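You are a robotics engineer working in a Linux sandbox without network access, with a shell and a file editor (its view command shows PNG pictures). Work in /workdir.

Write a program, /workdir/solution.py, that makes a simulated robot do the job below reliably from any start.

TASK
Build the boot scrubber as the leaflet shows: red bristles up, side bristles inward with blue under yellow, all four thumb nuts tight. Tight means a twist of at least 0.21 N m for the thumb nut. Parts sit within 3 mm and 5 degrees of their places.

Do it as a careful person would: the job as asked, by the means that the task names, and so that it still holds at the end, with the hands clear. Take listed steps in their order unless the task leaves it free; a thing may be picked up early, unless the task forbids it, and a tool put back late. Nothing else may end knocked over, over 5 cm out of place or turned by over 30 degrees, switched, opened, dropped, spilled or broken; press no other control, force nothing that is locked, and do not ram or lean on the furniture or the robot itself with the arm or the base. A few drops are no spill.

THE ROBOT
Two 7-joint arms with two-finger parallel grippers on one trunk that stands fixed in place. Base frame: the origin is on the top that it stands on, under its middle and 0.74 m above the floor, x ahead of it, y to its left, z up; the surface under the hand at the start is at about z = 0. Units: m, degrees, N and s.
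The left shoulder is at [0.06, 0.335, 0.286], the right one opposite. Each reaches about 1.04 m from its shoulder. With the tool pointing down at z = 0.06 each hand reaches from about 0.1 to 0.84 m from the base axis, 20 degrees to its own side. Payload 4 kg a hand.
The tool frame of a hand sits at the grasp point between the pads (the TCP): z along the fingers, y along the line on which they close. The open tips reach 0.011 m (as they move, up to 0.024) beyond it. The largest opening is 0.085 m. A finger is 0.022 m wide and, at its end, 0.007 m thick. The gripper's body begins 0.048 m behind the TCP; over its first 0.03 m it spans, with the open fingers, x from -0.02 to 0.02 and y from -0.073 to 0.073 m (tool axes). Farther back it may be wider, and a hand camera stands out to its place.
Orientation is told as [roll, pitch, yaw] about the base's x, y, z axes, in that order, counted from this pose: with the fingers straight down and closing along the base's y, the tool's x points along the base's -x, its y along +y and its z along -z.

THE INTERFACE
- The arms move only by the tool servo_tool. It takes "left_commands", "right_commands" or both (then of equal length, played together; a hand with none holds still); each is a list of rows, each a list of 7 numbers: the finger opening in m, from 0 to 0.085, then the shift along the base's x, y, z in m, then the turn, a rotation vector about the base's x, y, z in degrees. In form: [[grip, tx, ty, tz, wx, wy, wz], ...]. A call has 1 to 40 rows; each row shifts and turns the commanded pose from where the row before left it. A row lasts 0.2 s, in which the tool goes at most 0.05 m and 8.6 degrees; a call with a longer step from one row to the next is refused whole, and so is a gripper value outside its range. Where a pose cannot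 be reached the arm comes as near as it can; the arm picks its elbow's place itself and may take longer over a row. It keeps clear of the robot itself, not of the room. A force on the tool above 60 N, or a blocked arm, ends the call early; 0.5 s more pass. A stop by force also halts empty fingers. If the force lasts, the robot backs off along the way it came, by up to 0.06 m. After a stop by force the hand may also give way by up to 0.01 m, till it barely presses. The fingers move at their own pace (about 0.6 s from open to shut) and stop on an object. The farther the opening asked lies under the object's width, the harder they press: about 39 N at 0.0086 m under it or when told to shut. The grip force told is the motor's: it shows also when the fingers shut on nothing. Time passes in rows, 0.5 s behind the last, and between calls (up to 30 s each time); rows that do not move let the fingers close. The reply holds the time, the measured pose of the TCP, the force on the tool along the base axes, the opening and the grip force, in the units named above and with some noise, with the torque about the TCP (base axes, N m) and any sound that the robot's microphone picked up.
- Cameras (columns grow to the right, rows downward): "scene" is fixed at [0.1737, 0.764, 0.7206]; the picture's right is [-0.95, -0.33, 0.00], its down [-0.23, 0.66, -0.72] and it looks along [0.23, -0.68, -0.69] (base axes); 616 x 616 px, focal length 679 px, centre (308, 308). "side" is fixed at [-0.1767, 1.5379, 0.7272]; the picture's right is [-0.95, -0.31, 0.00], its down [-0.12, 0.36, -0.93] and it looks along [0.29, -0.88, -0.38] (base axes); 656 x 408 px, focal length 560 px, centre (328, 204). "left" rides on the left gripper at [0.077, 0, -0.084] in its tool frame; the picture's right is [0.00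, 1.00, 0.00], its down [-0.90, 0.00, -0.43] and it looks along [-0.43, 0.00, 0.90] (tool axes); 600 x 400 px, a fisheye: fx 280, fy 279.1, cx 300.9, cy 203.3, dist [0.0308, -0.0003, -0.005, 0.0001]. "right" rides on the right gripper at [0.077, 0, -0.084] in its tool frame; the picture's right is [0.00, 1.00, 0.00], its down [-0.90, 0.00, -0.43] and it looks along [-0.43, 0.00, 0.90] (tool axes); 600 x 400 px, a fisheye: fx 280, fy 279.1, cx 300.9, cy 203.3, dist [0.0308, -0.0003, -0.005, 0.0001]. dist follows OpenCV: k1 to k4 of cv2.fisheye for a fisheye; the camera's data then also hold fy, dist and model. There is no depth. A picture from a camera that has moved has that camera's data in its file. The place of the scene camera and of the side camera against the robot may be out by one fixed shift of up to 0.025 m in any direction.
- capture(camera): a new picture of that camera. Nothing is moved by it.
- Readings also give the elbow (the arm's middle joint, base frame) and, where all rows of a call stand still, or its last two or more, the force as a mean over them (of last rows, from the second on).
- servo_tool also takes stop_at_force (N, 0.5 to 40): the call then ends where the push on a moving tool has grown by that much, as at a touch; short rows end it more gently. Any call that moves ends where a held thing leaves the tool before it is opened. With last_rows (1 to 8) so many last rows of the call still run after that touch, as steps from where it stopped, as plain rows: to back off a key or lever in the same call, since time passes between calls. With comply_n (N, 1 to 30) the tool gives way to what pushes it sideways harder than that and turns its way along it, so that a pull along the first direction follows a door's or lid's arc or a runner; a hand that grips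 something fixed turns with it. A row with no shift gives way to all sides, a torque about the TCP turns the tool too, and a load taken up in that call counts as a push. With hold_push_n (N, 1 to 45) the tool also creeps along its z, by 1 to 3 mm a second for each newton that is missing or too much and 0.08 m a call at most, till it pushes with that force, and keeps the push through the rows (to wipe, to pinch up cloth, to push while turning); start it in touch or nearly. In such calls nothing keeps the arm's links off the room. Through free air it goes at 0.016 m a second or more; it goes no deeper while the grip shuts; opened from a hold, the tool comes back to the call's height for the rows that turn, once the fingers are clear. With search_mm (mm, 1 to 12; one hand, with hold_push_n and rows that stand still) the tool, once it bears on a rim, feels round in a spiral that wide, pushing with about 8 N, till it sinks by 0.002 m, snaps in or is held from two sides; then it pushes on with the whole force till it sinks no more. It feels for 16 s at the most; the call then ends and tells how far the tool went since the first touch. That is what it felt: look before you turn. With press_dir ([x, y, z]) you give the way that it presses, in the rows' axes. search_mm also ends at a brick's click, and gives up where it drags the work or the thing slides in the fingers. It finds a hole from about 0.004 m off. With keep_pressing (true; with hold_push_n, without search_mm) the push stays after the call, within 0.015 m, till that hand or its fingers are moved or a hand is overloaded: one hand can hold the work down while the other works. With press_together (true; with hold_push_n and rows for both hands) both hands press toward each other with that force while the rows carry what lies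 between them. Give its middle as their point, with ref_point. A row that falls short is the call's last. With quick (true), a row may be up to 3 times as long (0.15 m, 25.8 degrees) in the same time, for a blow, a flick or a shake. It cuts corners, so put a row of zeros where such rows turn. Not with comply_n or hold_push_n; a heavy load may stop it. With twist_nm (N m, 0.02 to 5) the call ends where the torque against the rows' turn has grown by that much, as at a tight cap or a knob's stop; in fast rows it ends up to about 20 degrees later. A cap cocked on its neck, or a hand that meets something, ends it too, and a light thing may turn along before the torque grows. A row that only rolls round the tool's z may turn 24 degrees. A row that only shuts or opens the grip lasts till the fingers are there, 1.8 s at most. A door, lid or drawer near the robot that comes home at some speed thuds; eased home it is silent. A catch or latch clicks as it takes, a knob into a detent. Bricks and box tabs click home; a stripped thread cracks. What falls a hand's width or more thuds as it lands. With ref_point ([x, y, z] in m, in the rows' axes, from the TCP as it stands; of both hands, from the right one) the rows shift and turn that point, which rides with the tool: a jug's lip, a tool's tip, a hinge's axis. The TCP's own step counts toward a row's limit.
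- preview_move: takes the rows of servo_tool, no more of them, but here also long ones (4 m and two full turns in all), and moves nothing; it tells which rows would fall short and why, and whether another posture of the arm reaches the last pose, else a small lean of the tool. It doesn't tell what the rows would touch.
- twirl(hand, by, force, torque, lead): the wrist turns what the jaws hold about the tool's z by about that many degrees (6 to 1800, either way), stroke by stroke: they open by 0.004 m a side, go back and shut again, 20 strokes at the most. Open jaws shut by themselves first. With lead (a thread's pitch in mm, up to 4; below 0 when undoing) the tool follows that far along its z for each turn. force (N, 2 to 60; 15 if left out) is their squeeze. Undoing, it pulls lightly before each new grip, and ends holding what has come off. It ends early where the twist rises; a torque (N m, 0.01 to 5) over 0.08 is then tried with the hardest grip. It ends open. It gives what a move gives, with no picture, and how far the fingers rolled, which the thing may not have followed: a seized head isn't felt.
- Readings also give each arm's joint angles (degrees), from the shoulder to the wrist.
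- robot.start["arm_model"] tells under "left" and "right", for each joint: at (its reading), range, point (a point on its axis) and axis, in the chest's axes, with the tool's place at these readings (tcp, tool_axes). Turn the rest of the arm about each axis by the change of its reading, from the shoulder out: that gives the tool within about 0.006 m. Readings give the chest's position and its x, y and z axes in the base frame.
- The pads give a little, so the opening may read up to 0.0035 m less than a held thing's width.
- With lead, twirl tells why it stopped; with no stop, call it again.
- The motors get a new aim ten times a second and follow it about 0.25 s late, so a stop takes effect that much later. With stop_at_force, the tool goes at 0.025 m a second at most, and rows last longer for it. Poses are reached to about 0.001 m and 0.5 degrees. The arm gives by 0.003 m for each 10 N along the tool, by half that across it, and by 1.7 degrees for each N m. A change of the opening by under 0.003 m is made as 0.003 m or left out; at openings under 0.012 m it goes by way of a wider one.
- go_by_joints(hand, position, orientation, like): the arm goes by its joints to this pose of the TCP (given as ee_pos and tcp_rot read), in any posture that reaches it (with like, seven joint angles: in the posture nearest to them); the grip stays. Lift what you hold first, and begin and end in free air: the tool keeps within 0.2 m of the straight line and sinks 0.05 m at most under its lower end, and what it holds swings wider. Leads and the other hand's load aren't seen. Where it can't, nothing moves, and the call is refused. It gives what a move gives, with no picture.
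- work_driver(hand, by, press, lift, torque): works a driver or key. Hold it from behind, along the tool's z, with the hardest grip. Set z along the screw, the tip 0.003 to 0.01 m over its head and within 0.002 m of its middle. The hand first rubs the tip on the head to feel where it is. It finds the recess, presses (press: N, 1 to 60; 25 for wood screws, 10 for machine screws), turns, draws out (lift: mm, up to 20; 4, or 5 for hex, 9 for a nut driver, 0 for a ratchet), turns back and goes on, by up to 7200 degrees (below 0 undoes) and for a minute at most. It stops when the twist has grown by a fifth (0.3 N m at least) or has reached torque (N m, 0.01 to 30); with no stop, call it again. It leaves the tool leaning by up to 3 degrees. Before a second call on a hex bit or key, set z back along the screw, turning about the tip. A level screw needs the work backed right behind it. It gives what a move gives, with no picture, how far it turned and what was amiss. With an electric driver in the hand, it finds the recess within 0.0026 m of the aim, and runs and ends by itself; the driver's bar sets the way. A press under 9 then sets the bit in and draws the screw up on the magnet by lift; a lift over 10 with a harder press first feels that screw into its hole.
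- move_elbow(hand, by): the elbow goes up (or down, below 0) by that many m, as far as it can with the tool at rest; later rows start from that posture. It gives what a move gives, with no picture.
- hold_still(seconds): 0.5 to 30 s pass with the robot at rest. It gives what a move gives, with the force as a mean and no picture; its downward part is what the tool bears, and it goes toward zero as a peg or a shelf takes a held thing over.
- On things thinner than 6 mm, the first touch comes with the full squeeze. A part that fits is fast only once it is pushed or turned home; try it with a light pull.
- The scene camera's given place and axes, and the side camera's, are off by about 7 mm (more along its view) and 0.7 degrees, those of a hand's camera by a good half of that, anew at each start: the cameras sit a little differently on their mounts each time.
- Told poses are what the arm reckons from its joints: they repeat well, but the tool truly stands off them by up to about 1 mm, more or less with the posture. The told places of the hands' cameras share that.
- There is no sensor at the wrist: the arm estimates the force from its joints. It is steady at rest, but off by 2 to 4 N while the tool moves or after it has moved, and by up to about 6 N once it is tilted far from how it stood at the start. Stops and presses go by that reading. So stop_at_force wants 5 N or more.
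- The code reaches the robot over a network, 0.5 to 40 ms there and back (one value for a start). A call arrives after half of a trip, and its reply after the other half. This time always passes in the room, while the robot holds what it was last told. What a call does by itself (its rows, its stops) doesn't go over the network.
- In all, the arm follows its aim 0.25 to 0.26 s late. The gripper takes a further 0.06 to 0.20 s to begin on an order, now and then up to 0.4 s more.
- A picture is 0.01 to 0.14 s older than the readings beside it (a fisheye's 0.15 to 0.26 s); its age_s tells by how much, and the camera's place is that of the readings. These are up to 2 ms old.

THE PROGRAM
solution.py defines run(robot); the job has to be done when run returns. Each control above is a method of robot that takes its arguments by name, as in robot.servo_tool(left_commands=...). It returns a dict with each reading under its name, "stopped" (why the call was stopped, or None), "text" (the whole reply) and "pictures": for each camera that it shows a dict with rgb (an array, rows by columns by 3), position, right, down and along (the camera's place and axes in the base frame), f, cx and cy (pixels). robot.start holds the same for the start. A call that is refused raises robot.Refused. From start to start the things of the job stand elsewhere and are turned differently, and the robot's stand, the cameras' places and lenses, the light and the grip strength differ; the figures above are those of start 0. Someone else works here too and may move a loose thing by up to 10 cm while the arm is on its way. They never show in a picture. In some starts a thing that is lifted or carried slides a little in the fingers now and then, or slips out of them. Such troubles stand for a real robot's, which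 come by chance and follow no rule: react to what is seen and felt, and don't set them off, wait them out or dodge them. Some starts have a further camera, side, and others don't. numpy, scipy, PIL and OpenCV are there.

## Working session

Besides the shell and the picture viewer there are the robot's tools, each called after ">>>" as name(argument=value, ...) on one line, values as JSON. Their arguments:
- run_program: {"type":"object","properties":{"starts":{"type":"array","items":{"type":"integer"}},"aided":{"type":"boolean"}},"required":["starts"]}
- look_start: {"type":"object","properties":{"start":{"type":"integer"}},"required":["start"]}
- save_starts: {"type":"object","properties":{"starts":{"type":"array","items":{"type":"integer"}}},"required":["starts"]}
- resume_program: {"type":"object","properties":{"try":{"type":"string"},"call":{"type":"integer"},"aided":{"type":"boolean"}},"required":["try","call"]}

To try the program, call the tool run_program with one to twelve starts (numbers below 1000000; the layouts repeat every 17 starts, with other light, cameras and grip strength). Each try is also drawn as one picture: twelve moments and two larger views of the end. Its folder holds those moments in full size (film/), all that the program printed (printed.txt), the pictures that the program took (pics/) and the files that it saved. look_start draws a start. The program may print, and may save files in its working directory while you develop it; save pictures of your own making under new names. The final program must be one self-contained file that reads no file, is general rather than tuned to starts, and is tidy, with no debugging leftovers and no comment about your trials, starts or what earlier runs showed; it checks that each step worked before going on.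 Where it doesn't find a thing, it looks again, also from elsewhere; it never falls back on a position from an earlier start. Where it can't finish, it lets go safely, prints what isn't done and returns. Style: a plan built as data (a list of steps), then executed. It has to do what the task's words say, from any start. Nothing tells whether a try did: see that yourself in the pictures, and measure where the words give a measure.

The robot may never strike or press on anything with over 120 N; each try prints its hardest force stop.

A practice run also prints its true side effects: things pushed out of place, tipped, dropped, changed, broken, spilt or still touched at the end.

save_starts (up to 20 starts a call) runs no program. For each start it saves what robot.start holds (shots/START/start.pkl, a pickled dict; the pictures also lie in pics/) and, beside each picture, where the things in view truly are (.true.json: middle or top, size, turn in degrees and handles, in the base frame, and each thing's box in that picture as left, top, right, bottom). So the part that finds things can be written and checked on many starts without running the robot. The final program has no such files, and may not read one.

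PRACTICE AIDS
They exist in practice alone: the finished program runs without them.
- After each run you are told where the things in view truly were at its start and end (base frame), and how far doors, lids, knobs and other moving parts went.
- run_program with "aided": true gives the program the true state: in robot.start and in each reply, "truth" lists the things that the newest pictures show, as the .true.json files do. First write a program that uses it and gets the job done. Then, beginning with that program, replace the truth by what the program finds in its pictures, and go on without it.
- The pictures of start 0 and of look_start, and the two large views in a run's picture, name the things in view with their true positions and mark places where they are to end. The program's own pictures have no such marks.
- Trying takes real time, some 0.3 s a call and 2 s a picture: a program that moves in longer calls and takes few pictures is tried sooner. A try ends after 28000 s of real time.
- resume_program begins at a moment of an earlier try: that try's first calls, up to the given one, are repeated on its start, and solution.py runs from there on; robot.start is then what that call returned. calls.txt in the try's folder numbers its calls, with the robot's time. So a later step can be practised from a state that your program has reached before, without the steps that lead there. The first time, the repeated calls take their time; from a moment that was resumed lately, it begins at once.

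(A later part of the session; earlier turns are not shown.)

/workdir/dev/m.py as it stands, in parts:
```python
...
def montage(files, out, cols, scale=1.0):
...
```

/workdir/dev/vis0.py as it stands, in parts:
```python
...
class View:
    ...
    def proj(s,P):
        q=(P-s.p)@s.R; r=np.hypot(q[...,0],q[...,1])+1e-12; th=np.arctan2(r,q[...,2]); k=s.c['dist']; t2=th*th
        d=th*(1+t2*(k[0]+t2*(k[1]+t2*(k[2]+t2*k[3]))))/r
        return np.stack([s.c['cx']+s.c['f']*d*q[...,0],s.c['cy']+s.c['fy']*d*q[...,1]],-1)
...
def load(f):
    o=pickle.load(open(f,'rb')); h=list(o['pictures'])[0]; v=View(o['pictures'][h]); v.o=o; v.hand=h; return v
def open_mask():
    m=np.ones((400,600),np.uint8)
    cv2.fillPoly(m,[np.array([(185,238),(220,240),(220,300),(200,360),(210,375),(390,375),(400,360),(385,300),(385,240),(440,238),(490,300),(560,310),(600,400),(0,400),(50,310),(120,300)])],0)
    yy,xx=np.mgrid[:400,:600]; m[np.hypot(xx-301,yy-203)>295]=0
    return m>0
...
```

```bash
cd /workdir; cat runs/008*/log.txt | cut -c1-300
```

```text
a 13 134.0 0.1581 [0.1, 0.0, 39.2] -160.7 0.656 F [-1.1, -2.4, -4.5] Tz 0.07 0.03 [(0.139, 144.0), (0.071, -90.0)]  
back 24 140.4 0.1577 [-0.3, -0.1, -40.5] 26.1 0.5901 F [-1.2, -1.7, 2.2] Tz -0.09 0.0307 [(0.139, 144.0), (0.071, -90.0)]  
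turn 51 145.1 0.1571 [0.0, -0.2, 39.4] -143.1 0.592 F [-1.6, -4.4, 0.0] Tz 0.03 0.0307 [(0.138, -135.0), (0.071, -90.0)]  
back 60 150.7 0.1571 [-0.2, -0.3, -40.4] 28.8 0.6041 F [0.5, -1.7, 0.2] Tz 0.05 0.0307 [(0.138, -135.0), (0.071, -90.0)]  
turn 80 154.7 0.1564 [0.0, -0.3, 39.4] -143.9 0.5969 F [-1.5, 1.2, -0.8] Tz 0.09 0.0307 [(0.137, -56.0), (0.071, -90.0)]  
back 88 160.1 0.1562 [0.0, -0.1, -40.3] 22.2 0.5691 F [-1.3, -1.3, -0.9] Tz 0.07 0.03 [(0.137, -56.0), (0.071, -90.0)]  
turn 110 164.1 0.1554 [0.1, -0.4, 39.3] -143.3 0.594 F [-3.5, -3.1, 0.4] Tz -0.07 0.03 [(0.136, 24.0), (0.071, -90.0)]  
back 120 170.0 0.1558 [-0.3, -0.2, -40.4] 22.7 0.571 F [-1.7, -2.0, 1.2] Tz 0.01 0.0307 [(0.136, 24.0), (0.071, -90.0)]  
turn 142 174.1 0.1547 [0.1, -0.1, 39.5] -143.0 0.5928 F [-2.5, 0.5, 0.0] Tz -0.11 0.0307 [(0.135, 104.0), (0.071, -90.0)]  
back 151 179.5 0.1541 [-0.3, 0.0, -40.4] 28.0 0.5992 F [-1.9, -2.3, 0.1] Tz -0.01 0.0307 [(0.135, 104.0), (0.071, -90.0)]  
turn 172 183.6 0.1535 [0.1, -0.1, 39.5] -143.7 0.596 F [-3.4, 2.6, 2.0] Tz 0.12 0.0307 [(0.134, -176.0), (0.071, -90.0)]  
back 184 189.1 0.1534 [-0.3, -0.3, -40.4] 26.1 0.5921 F [-0.9, -2.9, 0.5] Tz -0.07 0.03 [(0.134, -176.0), (0.071, -90.0)]  
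turn 206 193.2 0.1526 [0.1, -0.2, 39.4] -143.4 0.595 F [-2.4, 0.2, 0.4] Tz 0.02 0.03 [(0.133, -96.0), (0.071, -90.0)]  
back 216 198.8 0.1522 [-0.1, -0.2, -40.3] 26.5 0.5929 F [-0.1, -0.1, 1.2] Tz 0.08 0.0307 [(0.133, -96.0), (0.071, -90.0)]  
turn 236 202.8 0.1512 [0.1, -0.4, 39.7] -142.5 0.5931 F [-1.4, 0.9, -0.9] Tz -0.12 0.0307 [(0.132, -15.0), (0.071, -90.0)]  
back 245 208.2 0.1517 [-0.1, 0.1, -40.3] 24.4 0.581 F [-2.0, -2.1, 1.1] Tz 0.09 0.0307 [(0.132, -15.0), (0.071, -90.0)]  
turn 253 210.1 0.1511 [-0.2, -0.2, -135.1] -21.9 0.6882 F [-0.4, -0.9, 0.5] Tz -0.35 0.0307 [(0.132, -101.0), (0.071, -90.0)] stopped in row 5 ( 
hold 255 211.1 0.1511 [-0.2, -0.2, -134.8] -21.7 0.6882 F [0.6, -0.5, -0.1] Tz -0.43 0.0307 [(0.132, -101.0), (0.071, -90.0)]  
open 258 212.8 0.1514 [0.0, -0.1, -74.6] 10.3 0.6549 F [-0.6, -2.0, -1.4] Tz -0.02 0.0395 [(0.132, -101.0), (0.071, -90.0)]  
close 260 214.1 0.1514 [-0.2, -0.2, -74.5] 10.5 0.6548 F [-2.6, -1.3, -0.1] Tz -0.02 0.0307 [(0.132, -101.0), (0.071, -90.0)]  
step 264 215.2 0.1513 [-0.3, -0.2, -75.4] 9.9 0.6548 F [-3.0, -1.8, 0.4] Tz 0.11 0.0307 [(0.132, -101.0), (0.071, -90.0)]  
step 268 216.5 0.1513 [-0.4, -0.2, -76.2] 9.4 0.6561 F [-2.3, -0.8, 0.1] Tz 0.05 0.0307 [(0.132, -101.0), (0.071, -90.0)]  
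step 271 217.7 0.1513 [-0.6, -0.2, -77.6] 8.6 0.6561 F [-3.3, -1.5, -0.6] Tz -0.11 0.0307 [(0.132, -102.0), (0.071, -90.0)]  
step 274 218.8 0.1513 [-0.5, -0.2, -78.4] 7.9 0.657 F [-4.6, -0.9, 0.4] Tz 0.11 0.0307 [(0.132, -102.0), (0.071, -90.0)]  
step 277 219.9 0.1513 [-0.4, -0.2, -79.6] 7.0 0.6581 F [-4.4, -1.8, 1.6] Tz 0.14 0.0307 [(0.132, -102.0), (0.071, -90.0)]  
step 280 221.0 0.1513 [-0.5, -0.3, -80.5] 6.3 0.658 F [-3.2, -3.0, 0.7] Tz 0.01 0.0305 [(0.132, -102.0), (0.071, -90.0)]  
step 283 222.2 0.1513 [-0.4, -0.4, -83.6] 3.8 0.6591 F [-3.7, -0.5, -0.6] Tz 0.08 0.0305 [(0.132, -102.0), (0.071, -90.0)]  
step 287 223.3 0.1512 [-0.2, -0.3, -86.4] 1.6 0.6611 F [-4.1, -1.4, 0.5] Tz 0.29 0.03 [(0.132, -102.0), (0.071, -90.0)]  
step 291 224.4 0.1512 [-0.3, -0.4, -89.1] -0.4 0.6622 F [-2.7, -1.8, 0.6] Tz 0.33 0.03 [(0.132, -104.0), (0.071, -90.0)]  
step 294 225.5 0.1512 [-0.4, -0.4, -92.2] -2.6 0.6629 F [-3.3, -0.5, 0.7] Tz 0.06 0.03 [(0.132, -106.0), (0.071, -90.0)]  
step 298 226.6 0.1511 [-0.2, -0.2, -95.4] -5.1 0.665 F [-0.9, 0.3, -0.2] Tz 0.45 0.03 [(0.132, -109.0), (0.071, -90.0)]  
step 302 227.8 0.1511 [-0.2, -0.1, -98.2] -7.3 0.6659 F [-0.3, -0.2, 0.7] Tz 0.48 0.03 [(0.132, -111.0), (0.071, -90.0)]  
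step 306 228.9 0.1511 [-0.2, -0.1, -101.1] -9.5 0.668 F [0.0, -0.5, -0.4] Tz 0.12 0.03 [(0.132, -113.0), (0.071, -90.0)]  
step 310 230.0 0.151 [-0.2, 0.0, -103.9] -11.6 0.669 F [0.8, -0.8, -0.8] Tz 0.43 0.0305 [(0.132, -115.0), (0.071, -90.0)]  
step 314 231.1 0.1511 [-0.2, 0.0, -107.0] -14.1 0.6699 F [1.3, -0.1, -0.4] Tz 0.04 0.0305 [(0.132, -118.0), (0.071, -90.0)]  
step 318 232.3 0.151 [0.0, -0.2, -110.2] -16.8 0.6711 F [-0.6, 0.2, 0.7] Tz 0.37 0.0307 [(0.132, -118.0), (0.071, -90.0)]  
step 321 233.4 0.151 [-0.1, -0.2, -113.2] -19.1 0.672 F [-0.1, -0.3, 0.8] Tz 0.4 0.0307 [(0.132, -118.0), (0.071, -90.0)]  
step 325 234.5 0.1509 [-0.1, -0.1, -116.4] -21.5 0.6731 F [0.6, -0.6, 1.8] Tz 0.41 0.0307 [(0.132, -118.0), (0.071, -90.0)]  
step 330 235.6 0.1509 [-0.1, -0.1, -119.4] -23.8 0.673 F [0.8, -0.4, -0.3] Tz -0.03 0.0307 [(0.132, -118.0), (0.071, -90.0)]  
step 334 236.8 0.1508 [-0.2, -0.1, -122.3] -26.1 0.674 F [0.2, -0.6, -0.2] Tz 0.3 0.0307 [(0.132, -119.0), (0.071, -90.0)]  
step 338 237.9 0.1509 [-0.2, -0.1, -125.4] -28.5 0.6749 F [1.0, -1.4, 0.4] Tz 0.14 0.0307 [(0.132, -119.0), (0.071, -90.0)]  
step 344 239.0 0.1508 [-0.2, -0.1, -128.8] -31.3 0.676 F [0.8, -0.5, -0.6] Tz -0.16 0.0305 [(0.132, -119.0), (0.071, -90.0)]  
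open 346 240.3 0.1508 [-0.2, -0.1, -128.9] -31.3 0.676 F [0.1, -0.3, -0.4] Tz -0.03 0.0405 [(0.132, -119.0), (0.071, -90.0)]  
```

```bash
cd /workdir; python3 - <<'E'
from dev.vis0 import *
import json
from dev.m import montage
import collections
S=collections.defaultdict(list); ims=[]
for s in range(17):
    st=pickle.load(open(f'shots/{s}/start.pkl','rb'))
    for h in ('left','right'):
        v=View(st['pictures'][h]); m=open_mask()
        if h=='left' and s<12: ims.append(v.rgb[:,:,::-1])
        X,Y=np.meshgrid(np.arange(.15,.5,.005),np.arange(-.4,.45,.005)); uv=np.round(v.proj(np.stack([X,Y,0*X],-1))).astype(int).reshape(-1,2)
        ok=(uv[:,0]>0)&(uv[:,0]<600)&(uv[:,1]>0)&(uv[:,1]<400); uv=uv[ok]; px=v.img[uv[:,1],uv[:,0]][m[uv[:,1],uv[:,0]]]
        g=px[:,2]+px[:,1]; tab=np.median(px[g>np.percentile(g,70)],0); S['table'].append(tab)
        for t in json.load(open(f'shots/{s}/pics/000_{h}.true.json'))['things']:
            c=np.array(t['centre']); a=np.radians(t['yaw']); ex=np.array([np.cos(a),np.sin(a),0]); ey=np.array([-ex[1],ex[0],0]); n=t['name'].split()[0]
            P={'blue':[c-.012*ex+[0,0,.016]+k*ey for k in (-.03,0,.03)],'red':[c+k*ex for k in (-.02,0,.02)],'mud':[c+k*ex for k in (-.02,0,.02)],'clamp':[c+k*ey for k in (-.03,0,.03)],'thumb':[c],'boot':[c*[1,1,0]+k*ex for k in (-.095,.095)],'leaflet':[c+[-.06,0,-.1]]}; P['yellow']=P['blue']
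            Q={n:P[n]}
            if n=='boot': Q['tray']=[c*[1,1,0]+k*ey for k in (.06,.02)]
            for n,P in Q.items():
              for u in np.round(v.proj(np.array(P))).astype(int):
                if 3<u[0]<597 and 3<u[1]<397 and m[u[1],u[0]] and abs(u[0]-300)<230:
                    l=np.log((v.img[u[1]-1:u[1]+2,u[0]-1:u[0]+2].mean((0,1))+6)/(tab+6)); S[n].append([l[0]-l[1],l[2]-l[1],l.max()])
for k,v in S.items(): print(k,len(v)); print(np.round(np.percentile(v,[3,25,50,75,97],axis=0).T,2))
montage(ims,'dev/a.png',4,0.75)
E
```

```text
table 34
[[154.16 170.01 187.7  199.22 221.59]
 [141.45 157.19 168.78 186.26 205.1 ]
 [116.77 135.8  143.95 154.51 181.8 ]]
boot 47
[[-0.39 -0.33 -0.32 -0.28 -0.23]
 [-0.02  0.02  0.03  0.05  0.09]
 [-0.65 -0.53 -0.44 -0.4  -0.28]]
red 253
[[ 0.64  0.77  0.84  0.9   1.02]
 [ 0.02  0.07  0.09  0.11  0.16]
 [-2.02 -1.61 -1.41 -1.28 -1.08]]
yellow 82
[[ 0.04  0.09  0.1   0.1   0.11]
 [-1.1  -1.06 -0.97 -0.7  -0.51]
 [-0.11  0.12  0.16  0.2   0.27]]
thumb 90
[[-0.11 -0.09 -0.08 -0.08 -0.04]
 [ 0.1   0.16  0.18  0.19  0.21]
 [-1.55 -1.04 -0.91 -0.82 -0.62]]
leaflet 23
[[-0.06 -0.05 -0.04 -0.04 -0.04]
 [ 0.1   0.11  0.11  0.12  0.13]
 [ 0.07  0.16  0.23  0.29  0.31]]
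tray 44
[[-0.1  -0.09 -0.09 -0.09 -0.08]
 [ 0.19  0.2   0.21  0.21  0.22]
 [-0.69 -0.54 -0.49 -0.44 -0.4 ]]
mud 51
[[-0.06 -0.02 -0.01 -0.    0.02]
 [-0.01  0.01  0.03  0.06  0.16]
 [-0.83 -0.75 -0.65 -0.56 -0.  ]]
blue 96
[[-0.53 -0.49 -0.45 -0.43 -0.38]
 [ 0.63  0.67  0.69  0.71  0.73]
 [ 0.12  0.16  0.21  0.26  0.33]]
clamp 64
[[-0.45 -0.44 -0.43 -0.36 -0.27]
 [-0.08 -0.06 -0.05 -0.04  0.06]
 [-0.9  -0.77 -0.69 -0.62 -0.36]]
```

View /workdir/dev/a.png

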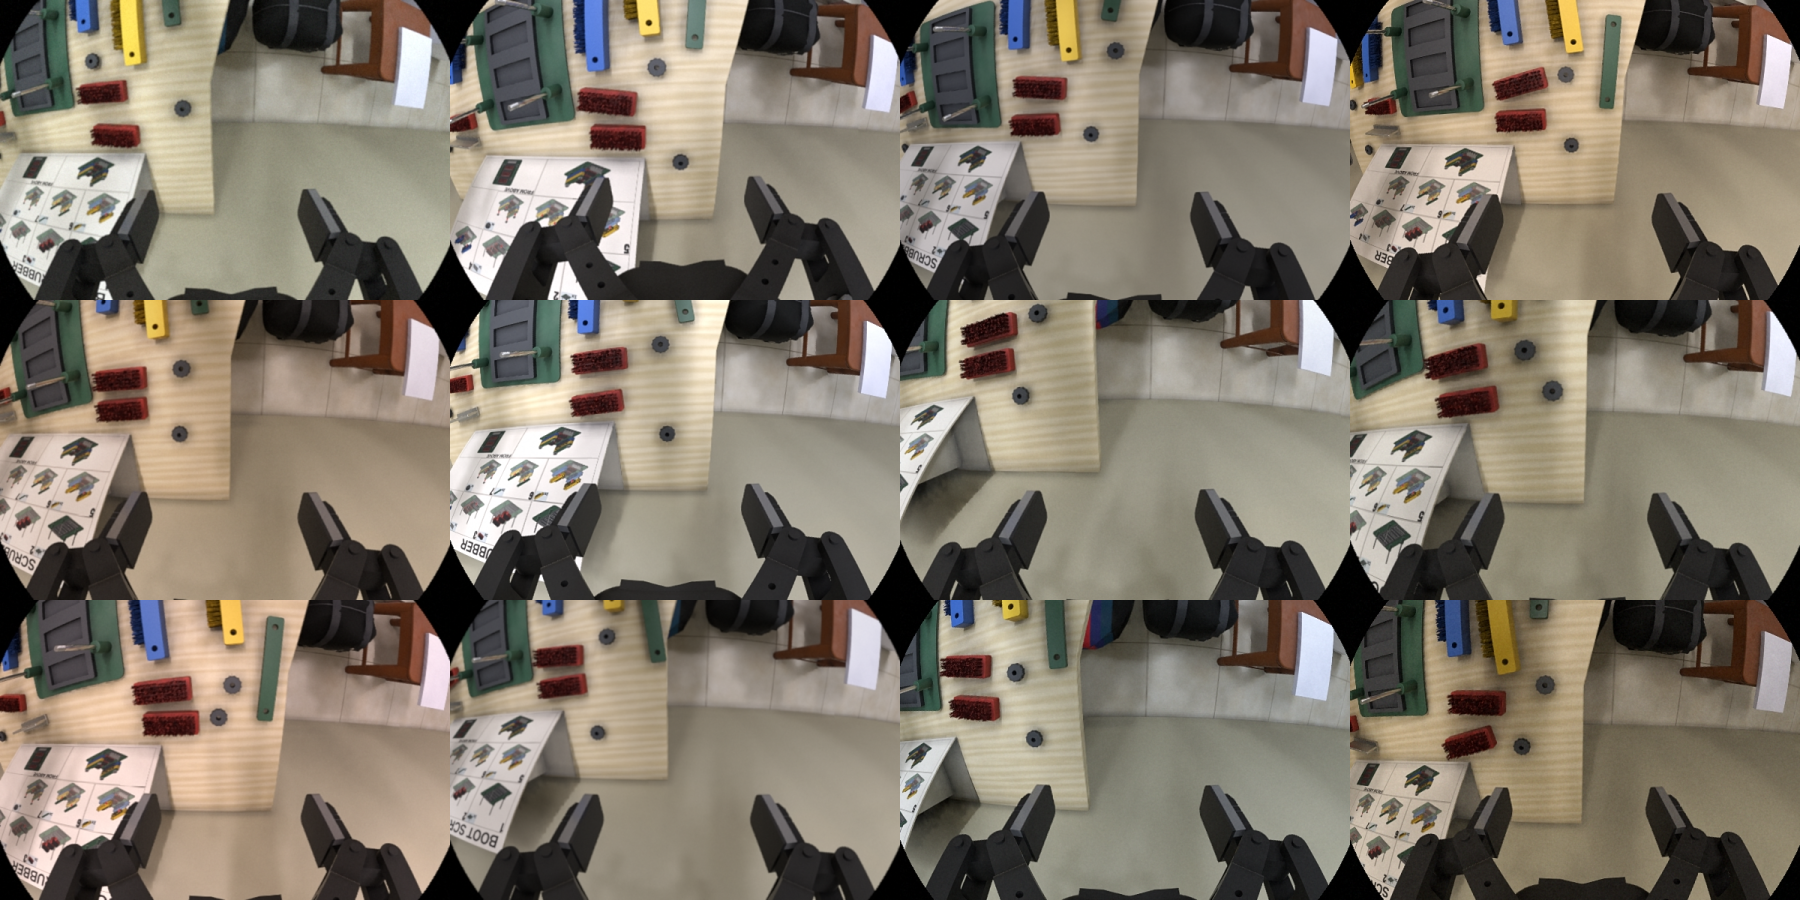

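```bash
cd /workdir; ls; ls dev runs; cat dev/lib0.py; cat dev/vis0.py
```

```text
dev
pics
runs
shots
solution.py
start0
dev:
a.png
b.png
fb2.py
fitbase.py
lib0.py
m.py
vis0.py

runs:
002_start0
003_start0
004_start0
004_start3
005_start0
006_start0
007_start0
008_start0
import numpy as np, cv2, pickle, os
from scipy.spatial.transform import Rotation as Rot
R0=np.diag([-1.,1.,-1.])
def rpy(r): return Rot.from_euler('xyz',r,degrees=True)
class Arm:
    def __init__(s,robot,hand):
        s.robot=robot; s.hand=hand; s.last=robot.start
        s.p=np.array(robot.start[hand+'_ee_pos']); s.r=rpy(robot.start[hand+'_tcp_rot']); s.g=min(0.085,robot.start[hand+'_grip_width'])
    def rows(s,p=None,r=None,g=None,step=0.045,ang=8.0,n=None):
        p=s.p if p is None else np.array(p,float); r=s.r if r is None else (r if isinstance(r,Rot) else rpy(r)); g=s.g if g is None else g
        d=p-s.p; w=(r*s.r.inv()).as_rotvec(degrees=True)
        n=n or int(max(1,np.ceil(np.linalg.norm(d)/step),np.ceil(np.linalg.norm(w)/ang)))
        s.p,s.r,s.g=p,r,g
        return [[float(g)]+[float(x) for x in d/n]+[float(x) for x in w/n]]*n
    def send(s,rows,**k):
        for i in range(0,len(rows),40):
            s.last=s.robot.servo_tool(**{s.hand+'_commands':rows[i:i+40]},**k)
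        return s.last
    def go(s,p=None,r=None,g=None,step=0.045,n=None,settle=0,**k):
        rows=s.rows(p,r,g,step,n=n); rows+= [[s.g,0,0,0,0,0,0]]*settle
        o=s.send(rows,**k); s.show(); return o
    def sync(s):
        s.p=np.array(s.last[s.hand+'_ee_pos']); s.r=rpy(s.last[s.hand+'_tcp_rot'])
    def show(s,tag=''):
        o=s.last;h=s.hand
        print(tag,h,'t',o['t'],'cmd',np.round(s.p,4),'pos',o[h+'_ee_pos'],o[h+'_tcp_rot'],'F',o[h+'_ft_force'],'T',o[h+'_wrist_torque'],'w',o[h+'_grip_width'],o[h+'_grip_force'],'stop',o['stopped'],flush=True)
    def snap(s,name):
        o=s.robot.capture(camera=s.hand)
        pickle.dump(o,open(name+'.pkl','wb'))
        cv2.imwrite(name+'.png',o['pictures'][s.hand]['rgb'][:,:,::-1])
        return o
import sys
def quiet():
    sys.stdout=open('log.txt','w')
def goto(A,p,yaw=None,tilt=0,g=None,settle=0,**k):
    if not hasattr(A,'yaw'): A.yaw=0
    yaw=A.yaw if yaw is None else yaw
    n=int(np.ceil(abs(yaw-A.yaw)/90)) or 1; p0=A.p.copy(); y0=A.yaw; rows=[]
    for i in range(1,n+1): rows+=A.rows(p0+(np.array(p)-p0)*i/n,[0,tilt,y0+(yaw-y0)*i/n],g)
    A.yaw=yaw; A.send(rows+[[A.g,0,0,0,0,0,0]]*settle,**k); A.show(); print('   ',A.last[A.hand+'_joint angles'],A.last[A.hand+'_elbow'])
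def shot(A,name):
    o=A.snap(name); o['reading']=A.last; pickle.dump(o,open(name+'.pkl','wb'))
import numpy as np, cv2, pickle
from scipy.spatial.transform import Rotation as Rot
from scipy.optimize import least_squares
from scipy.ndimage import map_coordinates
np.set_printoptions(precision=4,suppress=True,linewidth=200)
R0=np.diag([-1.,1.,-1.])
def rpy(r): return Rot.from_euler('xyz',r,degrees=True)
class View:
    def __init__(s,c):
        s.c=c; s.rgb=c['rgb']; s.img=cv2.GaussianBlur(c['rgb'].astype(np.float32),(0,0),0.6)
        M=np.array([c['right'],c['down'],c['along']]).T; u,_,vt=np.linalg.svd(M); s.R0=u@vt; s.p0=np.array(c['position'])
        s.R,s.p=s.R0,s.p0
        s.mask=np.ones(s.rgb.shape[:2],bool)
    def corr(s,d):
        s.R=s.R0@Rot.from_rotvec(d[3:6]).as_matrix(); s.p=s.p0+s.R0@d[:3]
    def proj(s,P):
        q=(P-s.p)@s.R; r=np.hypot(q[...,0],q[...,1])+1e-12; th=np.arctan2(r,q[...,2]); k=s.c['dist']; t2=th*th
        d=th*(1+t2*(k[0]+t2*(k[1]+t2*(k[2]+t2*k[3]))))/r
        return np.stack([s.c['cx']+s.c['f']*d*q[...,0],s.c['cy']+s.c['fy']*d*q[...,1]],-1)
    def rays(s,uv):
        uv=np.asarray(uv,float); x=(uv[...,0]-s.c['cx'])/s.c['f']; y=(uv[...,1]-s.c['cy'])/s.c['fy']; d=np.hypot(x,y)+1e-12; th=d.copy(); k=s.c['dist']
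        for _ in range(8):
            t2=th*th; th=d/(1+t2*(k[0]+t2*(k[1]+t2*(k[2]+t2*k[3]))))
        return np.stack([np.sin(th)*x/d,np.sin(th)*y/d,np.cos(th)],-1)@s.R.T
    def onz(s,uv,z):
        r=s.rays(uv); return s.p+r*((z-s.p[2])/r[...,2])[...,None]
def load(f):
    o=pickle.load(open(f,'rb')); h=list(o['pictures'])[0]; v=View(o['pictures'][h]); v.o=o; v.hand=h; return v
def open_mask():
    m=np.ones((400,600),np.uint8)
    cv2.fillPoly(m,[np.array([(185,238),(220,240),(220,300),(200,360),(210,375),(390,375),(400,360),(385,300),(385,240),(440,238),(490,300),(560,310),(600,400),(0,400),(50,310),(120,300)])],0)
    yy,xx=np.mgrid[:400,:600]; m[np.hypot(xx-301,yy-203)>295]=0
    return m>0
def measure(v,P,T,rng):
    uv=v.proj(P); t=v.proj(P+T*1e-4)-uv; t/=np.linalg.norm(t,axis=1)[:,None]+1e-12; n=np.stack([-t[:,1],t[:,0]],1)
    s=np.arange(-rng-1,rng+1.01,0.5)
    prof=0
    for a in (-1,0,1):
        xy=(uv[:,None]+a*t[:,None]+s[None,:,None]*n[:,None]).astype(np.float32)
        prof=prof+cv2.remap(v.img,xy[...,0],xy[...,1],cv2.INTER_CUBIC)/3
    g=np.linalg.norm(prof[:,2:]-prof[:,:-2],axis=2); s=s[1:-1]
    pk=(g[:,1:-1]>=g[:,2:])&(g[:,1:-1]>g[:,:-2])
    sc=pk*g[:,1:-1]*np.exp(-0.5*(s[1:-1]/(0.6*rng))**2)
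    i=sc.argmax(1)+1; r=np.arange(len(P)); a,b,c=g[r,i-1],g[r,i],g[r,i+1]
    off=s[i]+0.5*np.clip(0.5*(a-c)/np.minimum(a-2*b+c,-1e-6),-1,1)
    iu=np.round(uv).astype(int); ok=(iu[:,0]>3)&(iu[:,0]<596)&(iu[:,1]>3)&(iu[:,1]<396)
    ok[ok]=v.mask[iu[ok,1],iu[ok,0]]
    ok&=(sc.max(1)>0)&(b>5)
    return uv+off[:,None]*n,n,ok,b
def draw(v,P,scale=3,col=(255,0,255),im=None):
    if im is None: im=cv2.resize(v.rgb[:,:,::-1],None,fx=scale,fy=scale,interpolation=cv2.INTER_CUBIC)
    for u in v.proj(P): cv2.circle(im,(int((u[0]+.5)*scale*16-8),int((u[1]+.5)*scale*16-8)),16,col,-1,cv2.LINE_AA,4)
    return im
def tri(obs):
    A=np.zeros((3,3));b=np.zeros(3)
    for v,uv in obs:
        r=v.rays(uv); M=np.eye(3)-np.outer(r,r); A+=M; b+=M@v.p
    return np.linalg.solve(A,b)
```

```bash
cd /workdir; cat dev/fb2.py; cat shots/0/pics/000_scene.true.json | head -150
```

```text
from dev.fitbase import *
D.update(pz=6,tx0=-129,tx1=122,ty=64,tz=18,fz=9.5,a0=-121,a1=-95,ay=56,b0=-68,b1=-26,c0=2,c1=44,d0=72,d1=114,by=51,sx0=-72,sx1=72,sy=93,cr=11,cz=46,sr=4,sz=140.5,tr=3.1)
for s,b in ((0,(0.302,0.044,0)),(3,(0.333,0.003,np.radians(-1)))):
    for h,k0 in (('right',0),('left',26)):
        fs=[f'runs/004_start{s}/v{k0+k}.pkl' for k in (0,1,2,3,4,5,8,9,10,11,12)]
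        x,V,pts=run(fs,b,h,['pz','tx0','tx1','fz','cz','sz','tr','cr','sr','px','py'],per_view=True)
        x,V,pts=run(fs,b,h,[],use_tcp=True,per_view=True,verbose=False)
{"time_s": 0.0, "things": [{"name": "boot scrubber base", "centre": [0.302, 0.044, 0.071], "size": [0.24, 0.27, 0.141], "yaw": -90.0, "tilt": 0, "foot_top_z": [0.0, 0.141], "box": [275, 203, 489, 407]}, {"name": "red bottom brush", "centre": [0.411, 0.247, 0.02], "size": [0.1, 0.04, 0.039], "yaw": -92.0, "tilt": 0, "foot_top_z": [0.0, 0.039], "box": [237, 361, 294, 441]}, {"name": "red bottom brush", "centre": [0.429, -0.185, 0.02], "size": [0.1, 0.04, 0.039], "yaw": -94.0, "tilt": 0, "foot_top_z": [0.0, 0.039], "box": [329, 187, 370, 239]}, {"name": "red bottom brush", "centre": [0.5, 0.261, 0.02], "size": [0.1, 0.04, 0.039], "yaw": -95.0, "tilt": 0, "foot_top_z": [0.0, 0.039], "box": [168, 352, 232, 429]}, {"name": "mud bar", "centre": [0.487, -0.156, 0.022], "size": [0.11, 0.024, 0.044], "yaw": -93.0, "tilt": 0, "foot_top_z": [0.0, 0.044], "box": [294, 187, 330, 243]}, {"name": "blue side brush", "centre": [0.2, 0.216, 0.016], "size": [0.052, 0.18, 0.032], "yaw": -87.0, "tilt": 0, "foot_top_z": [0.0, 0.032], "box": [357, 396, 505, 467]}, {"name": "yellow side brush", "centre": [0.277, 0.313, 0.016], "size": [0.052, 0.18, 0.032], "yaw": -88.0, "tilt": 0, "foot_top_z": [0.0, 0.032], "box": [273, 437, 426, 517]}, {"name": "clamp rail", "centre": [0.214, 0.387, 0.006], "size": [0.028, 0.18, 0.012], "yaw": -85.0, "tilt": 0, "foot_top_z": [0.0, 0.012], "box": [304, 516, 467, 581]}, {"name": "blue side brush", "centre": [0.287, -0.136, 0.016], "size": [0.052, 0.18, 0.032], "yaw": 82.0, "tilt": 0, "foot_top_z": [0.0, 0.032], "box": [373, 217, 482, 273]}, {"name": "yellow side brush", "centre": [0.272, -0.228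, 0.016], "size": [0.052, 0.18, 0.032], "yaw": 92.0, "tilt": 0, "foot_top_z": [0.0, 0.032], "box": [392, 194, 499, 239]}, {"name": "clamp rail", "centre": [0.252, -0.332, 0.006], "size": [0.028, 0.18, 0.012], "yaw": -85.0, "tilt": 0, "foot_top_z": [0.0, 0.012], "box": [415, 180, 515, 208]}, {"name": "thumb nut", "centre": [0.347, 0.23, 0.008], "size": [0.031, 0.031, 0.016], "yaw": -129.0, "tilt": 0, "foot_top_z": [0.0, 0.016], "box": [305, 395, 329, 418]}, {"name": "thumb nut", "centre": [0.453, 0.406, 0.008], "size": [0.031, 0.031, 0.016], "yaw": -86.0, "tilt": 0, "foot_top_z": [0.0, 0.016], "box": [169, 481, 197, 508]}, {"name": "thumb nut", "centre": [0.412, -0.279, 0.008], "size": [0.031, 0.031, 0.016], "yaw": -76.0, "tilt": 0, "foot_top_z": [0.0, 0.016], "box": [365, 183, 382, 197]}, {"name": "thumb nut", "centre": [0.548, -0.248, 0.008], "size": [0.031, 0.031, 0.016], "yaw": -89.0, "tilt": 0, "foot_top_z": [0.0, 0.016], "box": [290, 178, 307, 192]}, {"name": "leaflet", "centre": [0.626, 0.106, 0.14], "size": [0.42, 0.165, 0.279], "yaw": -90.0, "tilt": 0, "foot_top_z": [0.0, 0.279], "box": [58, 67, 272, 420]}]}
```

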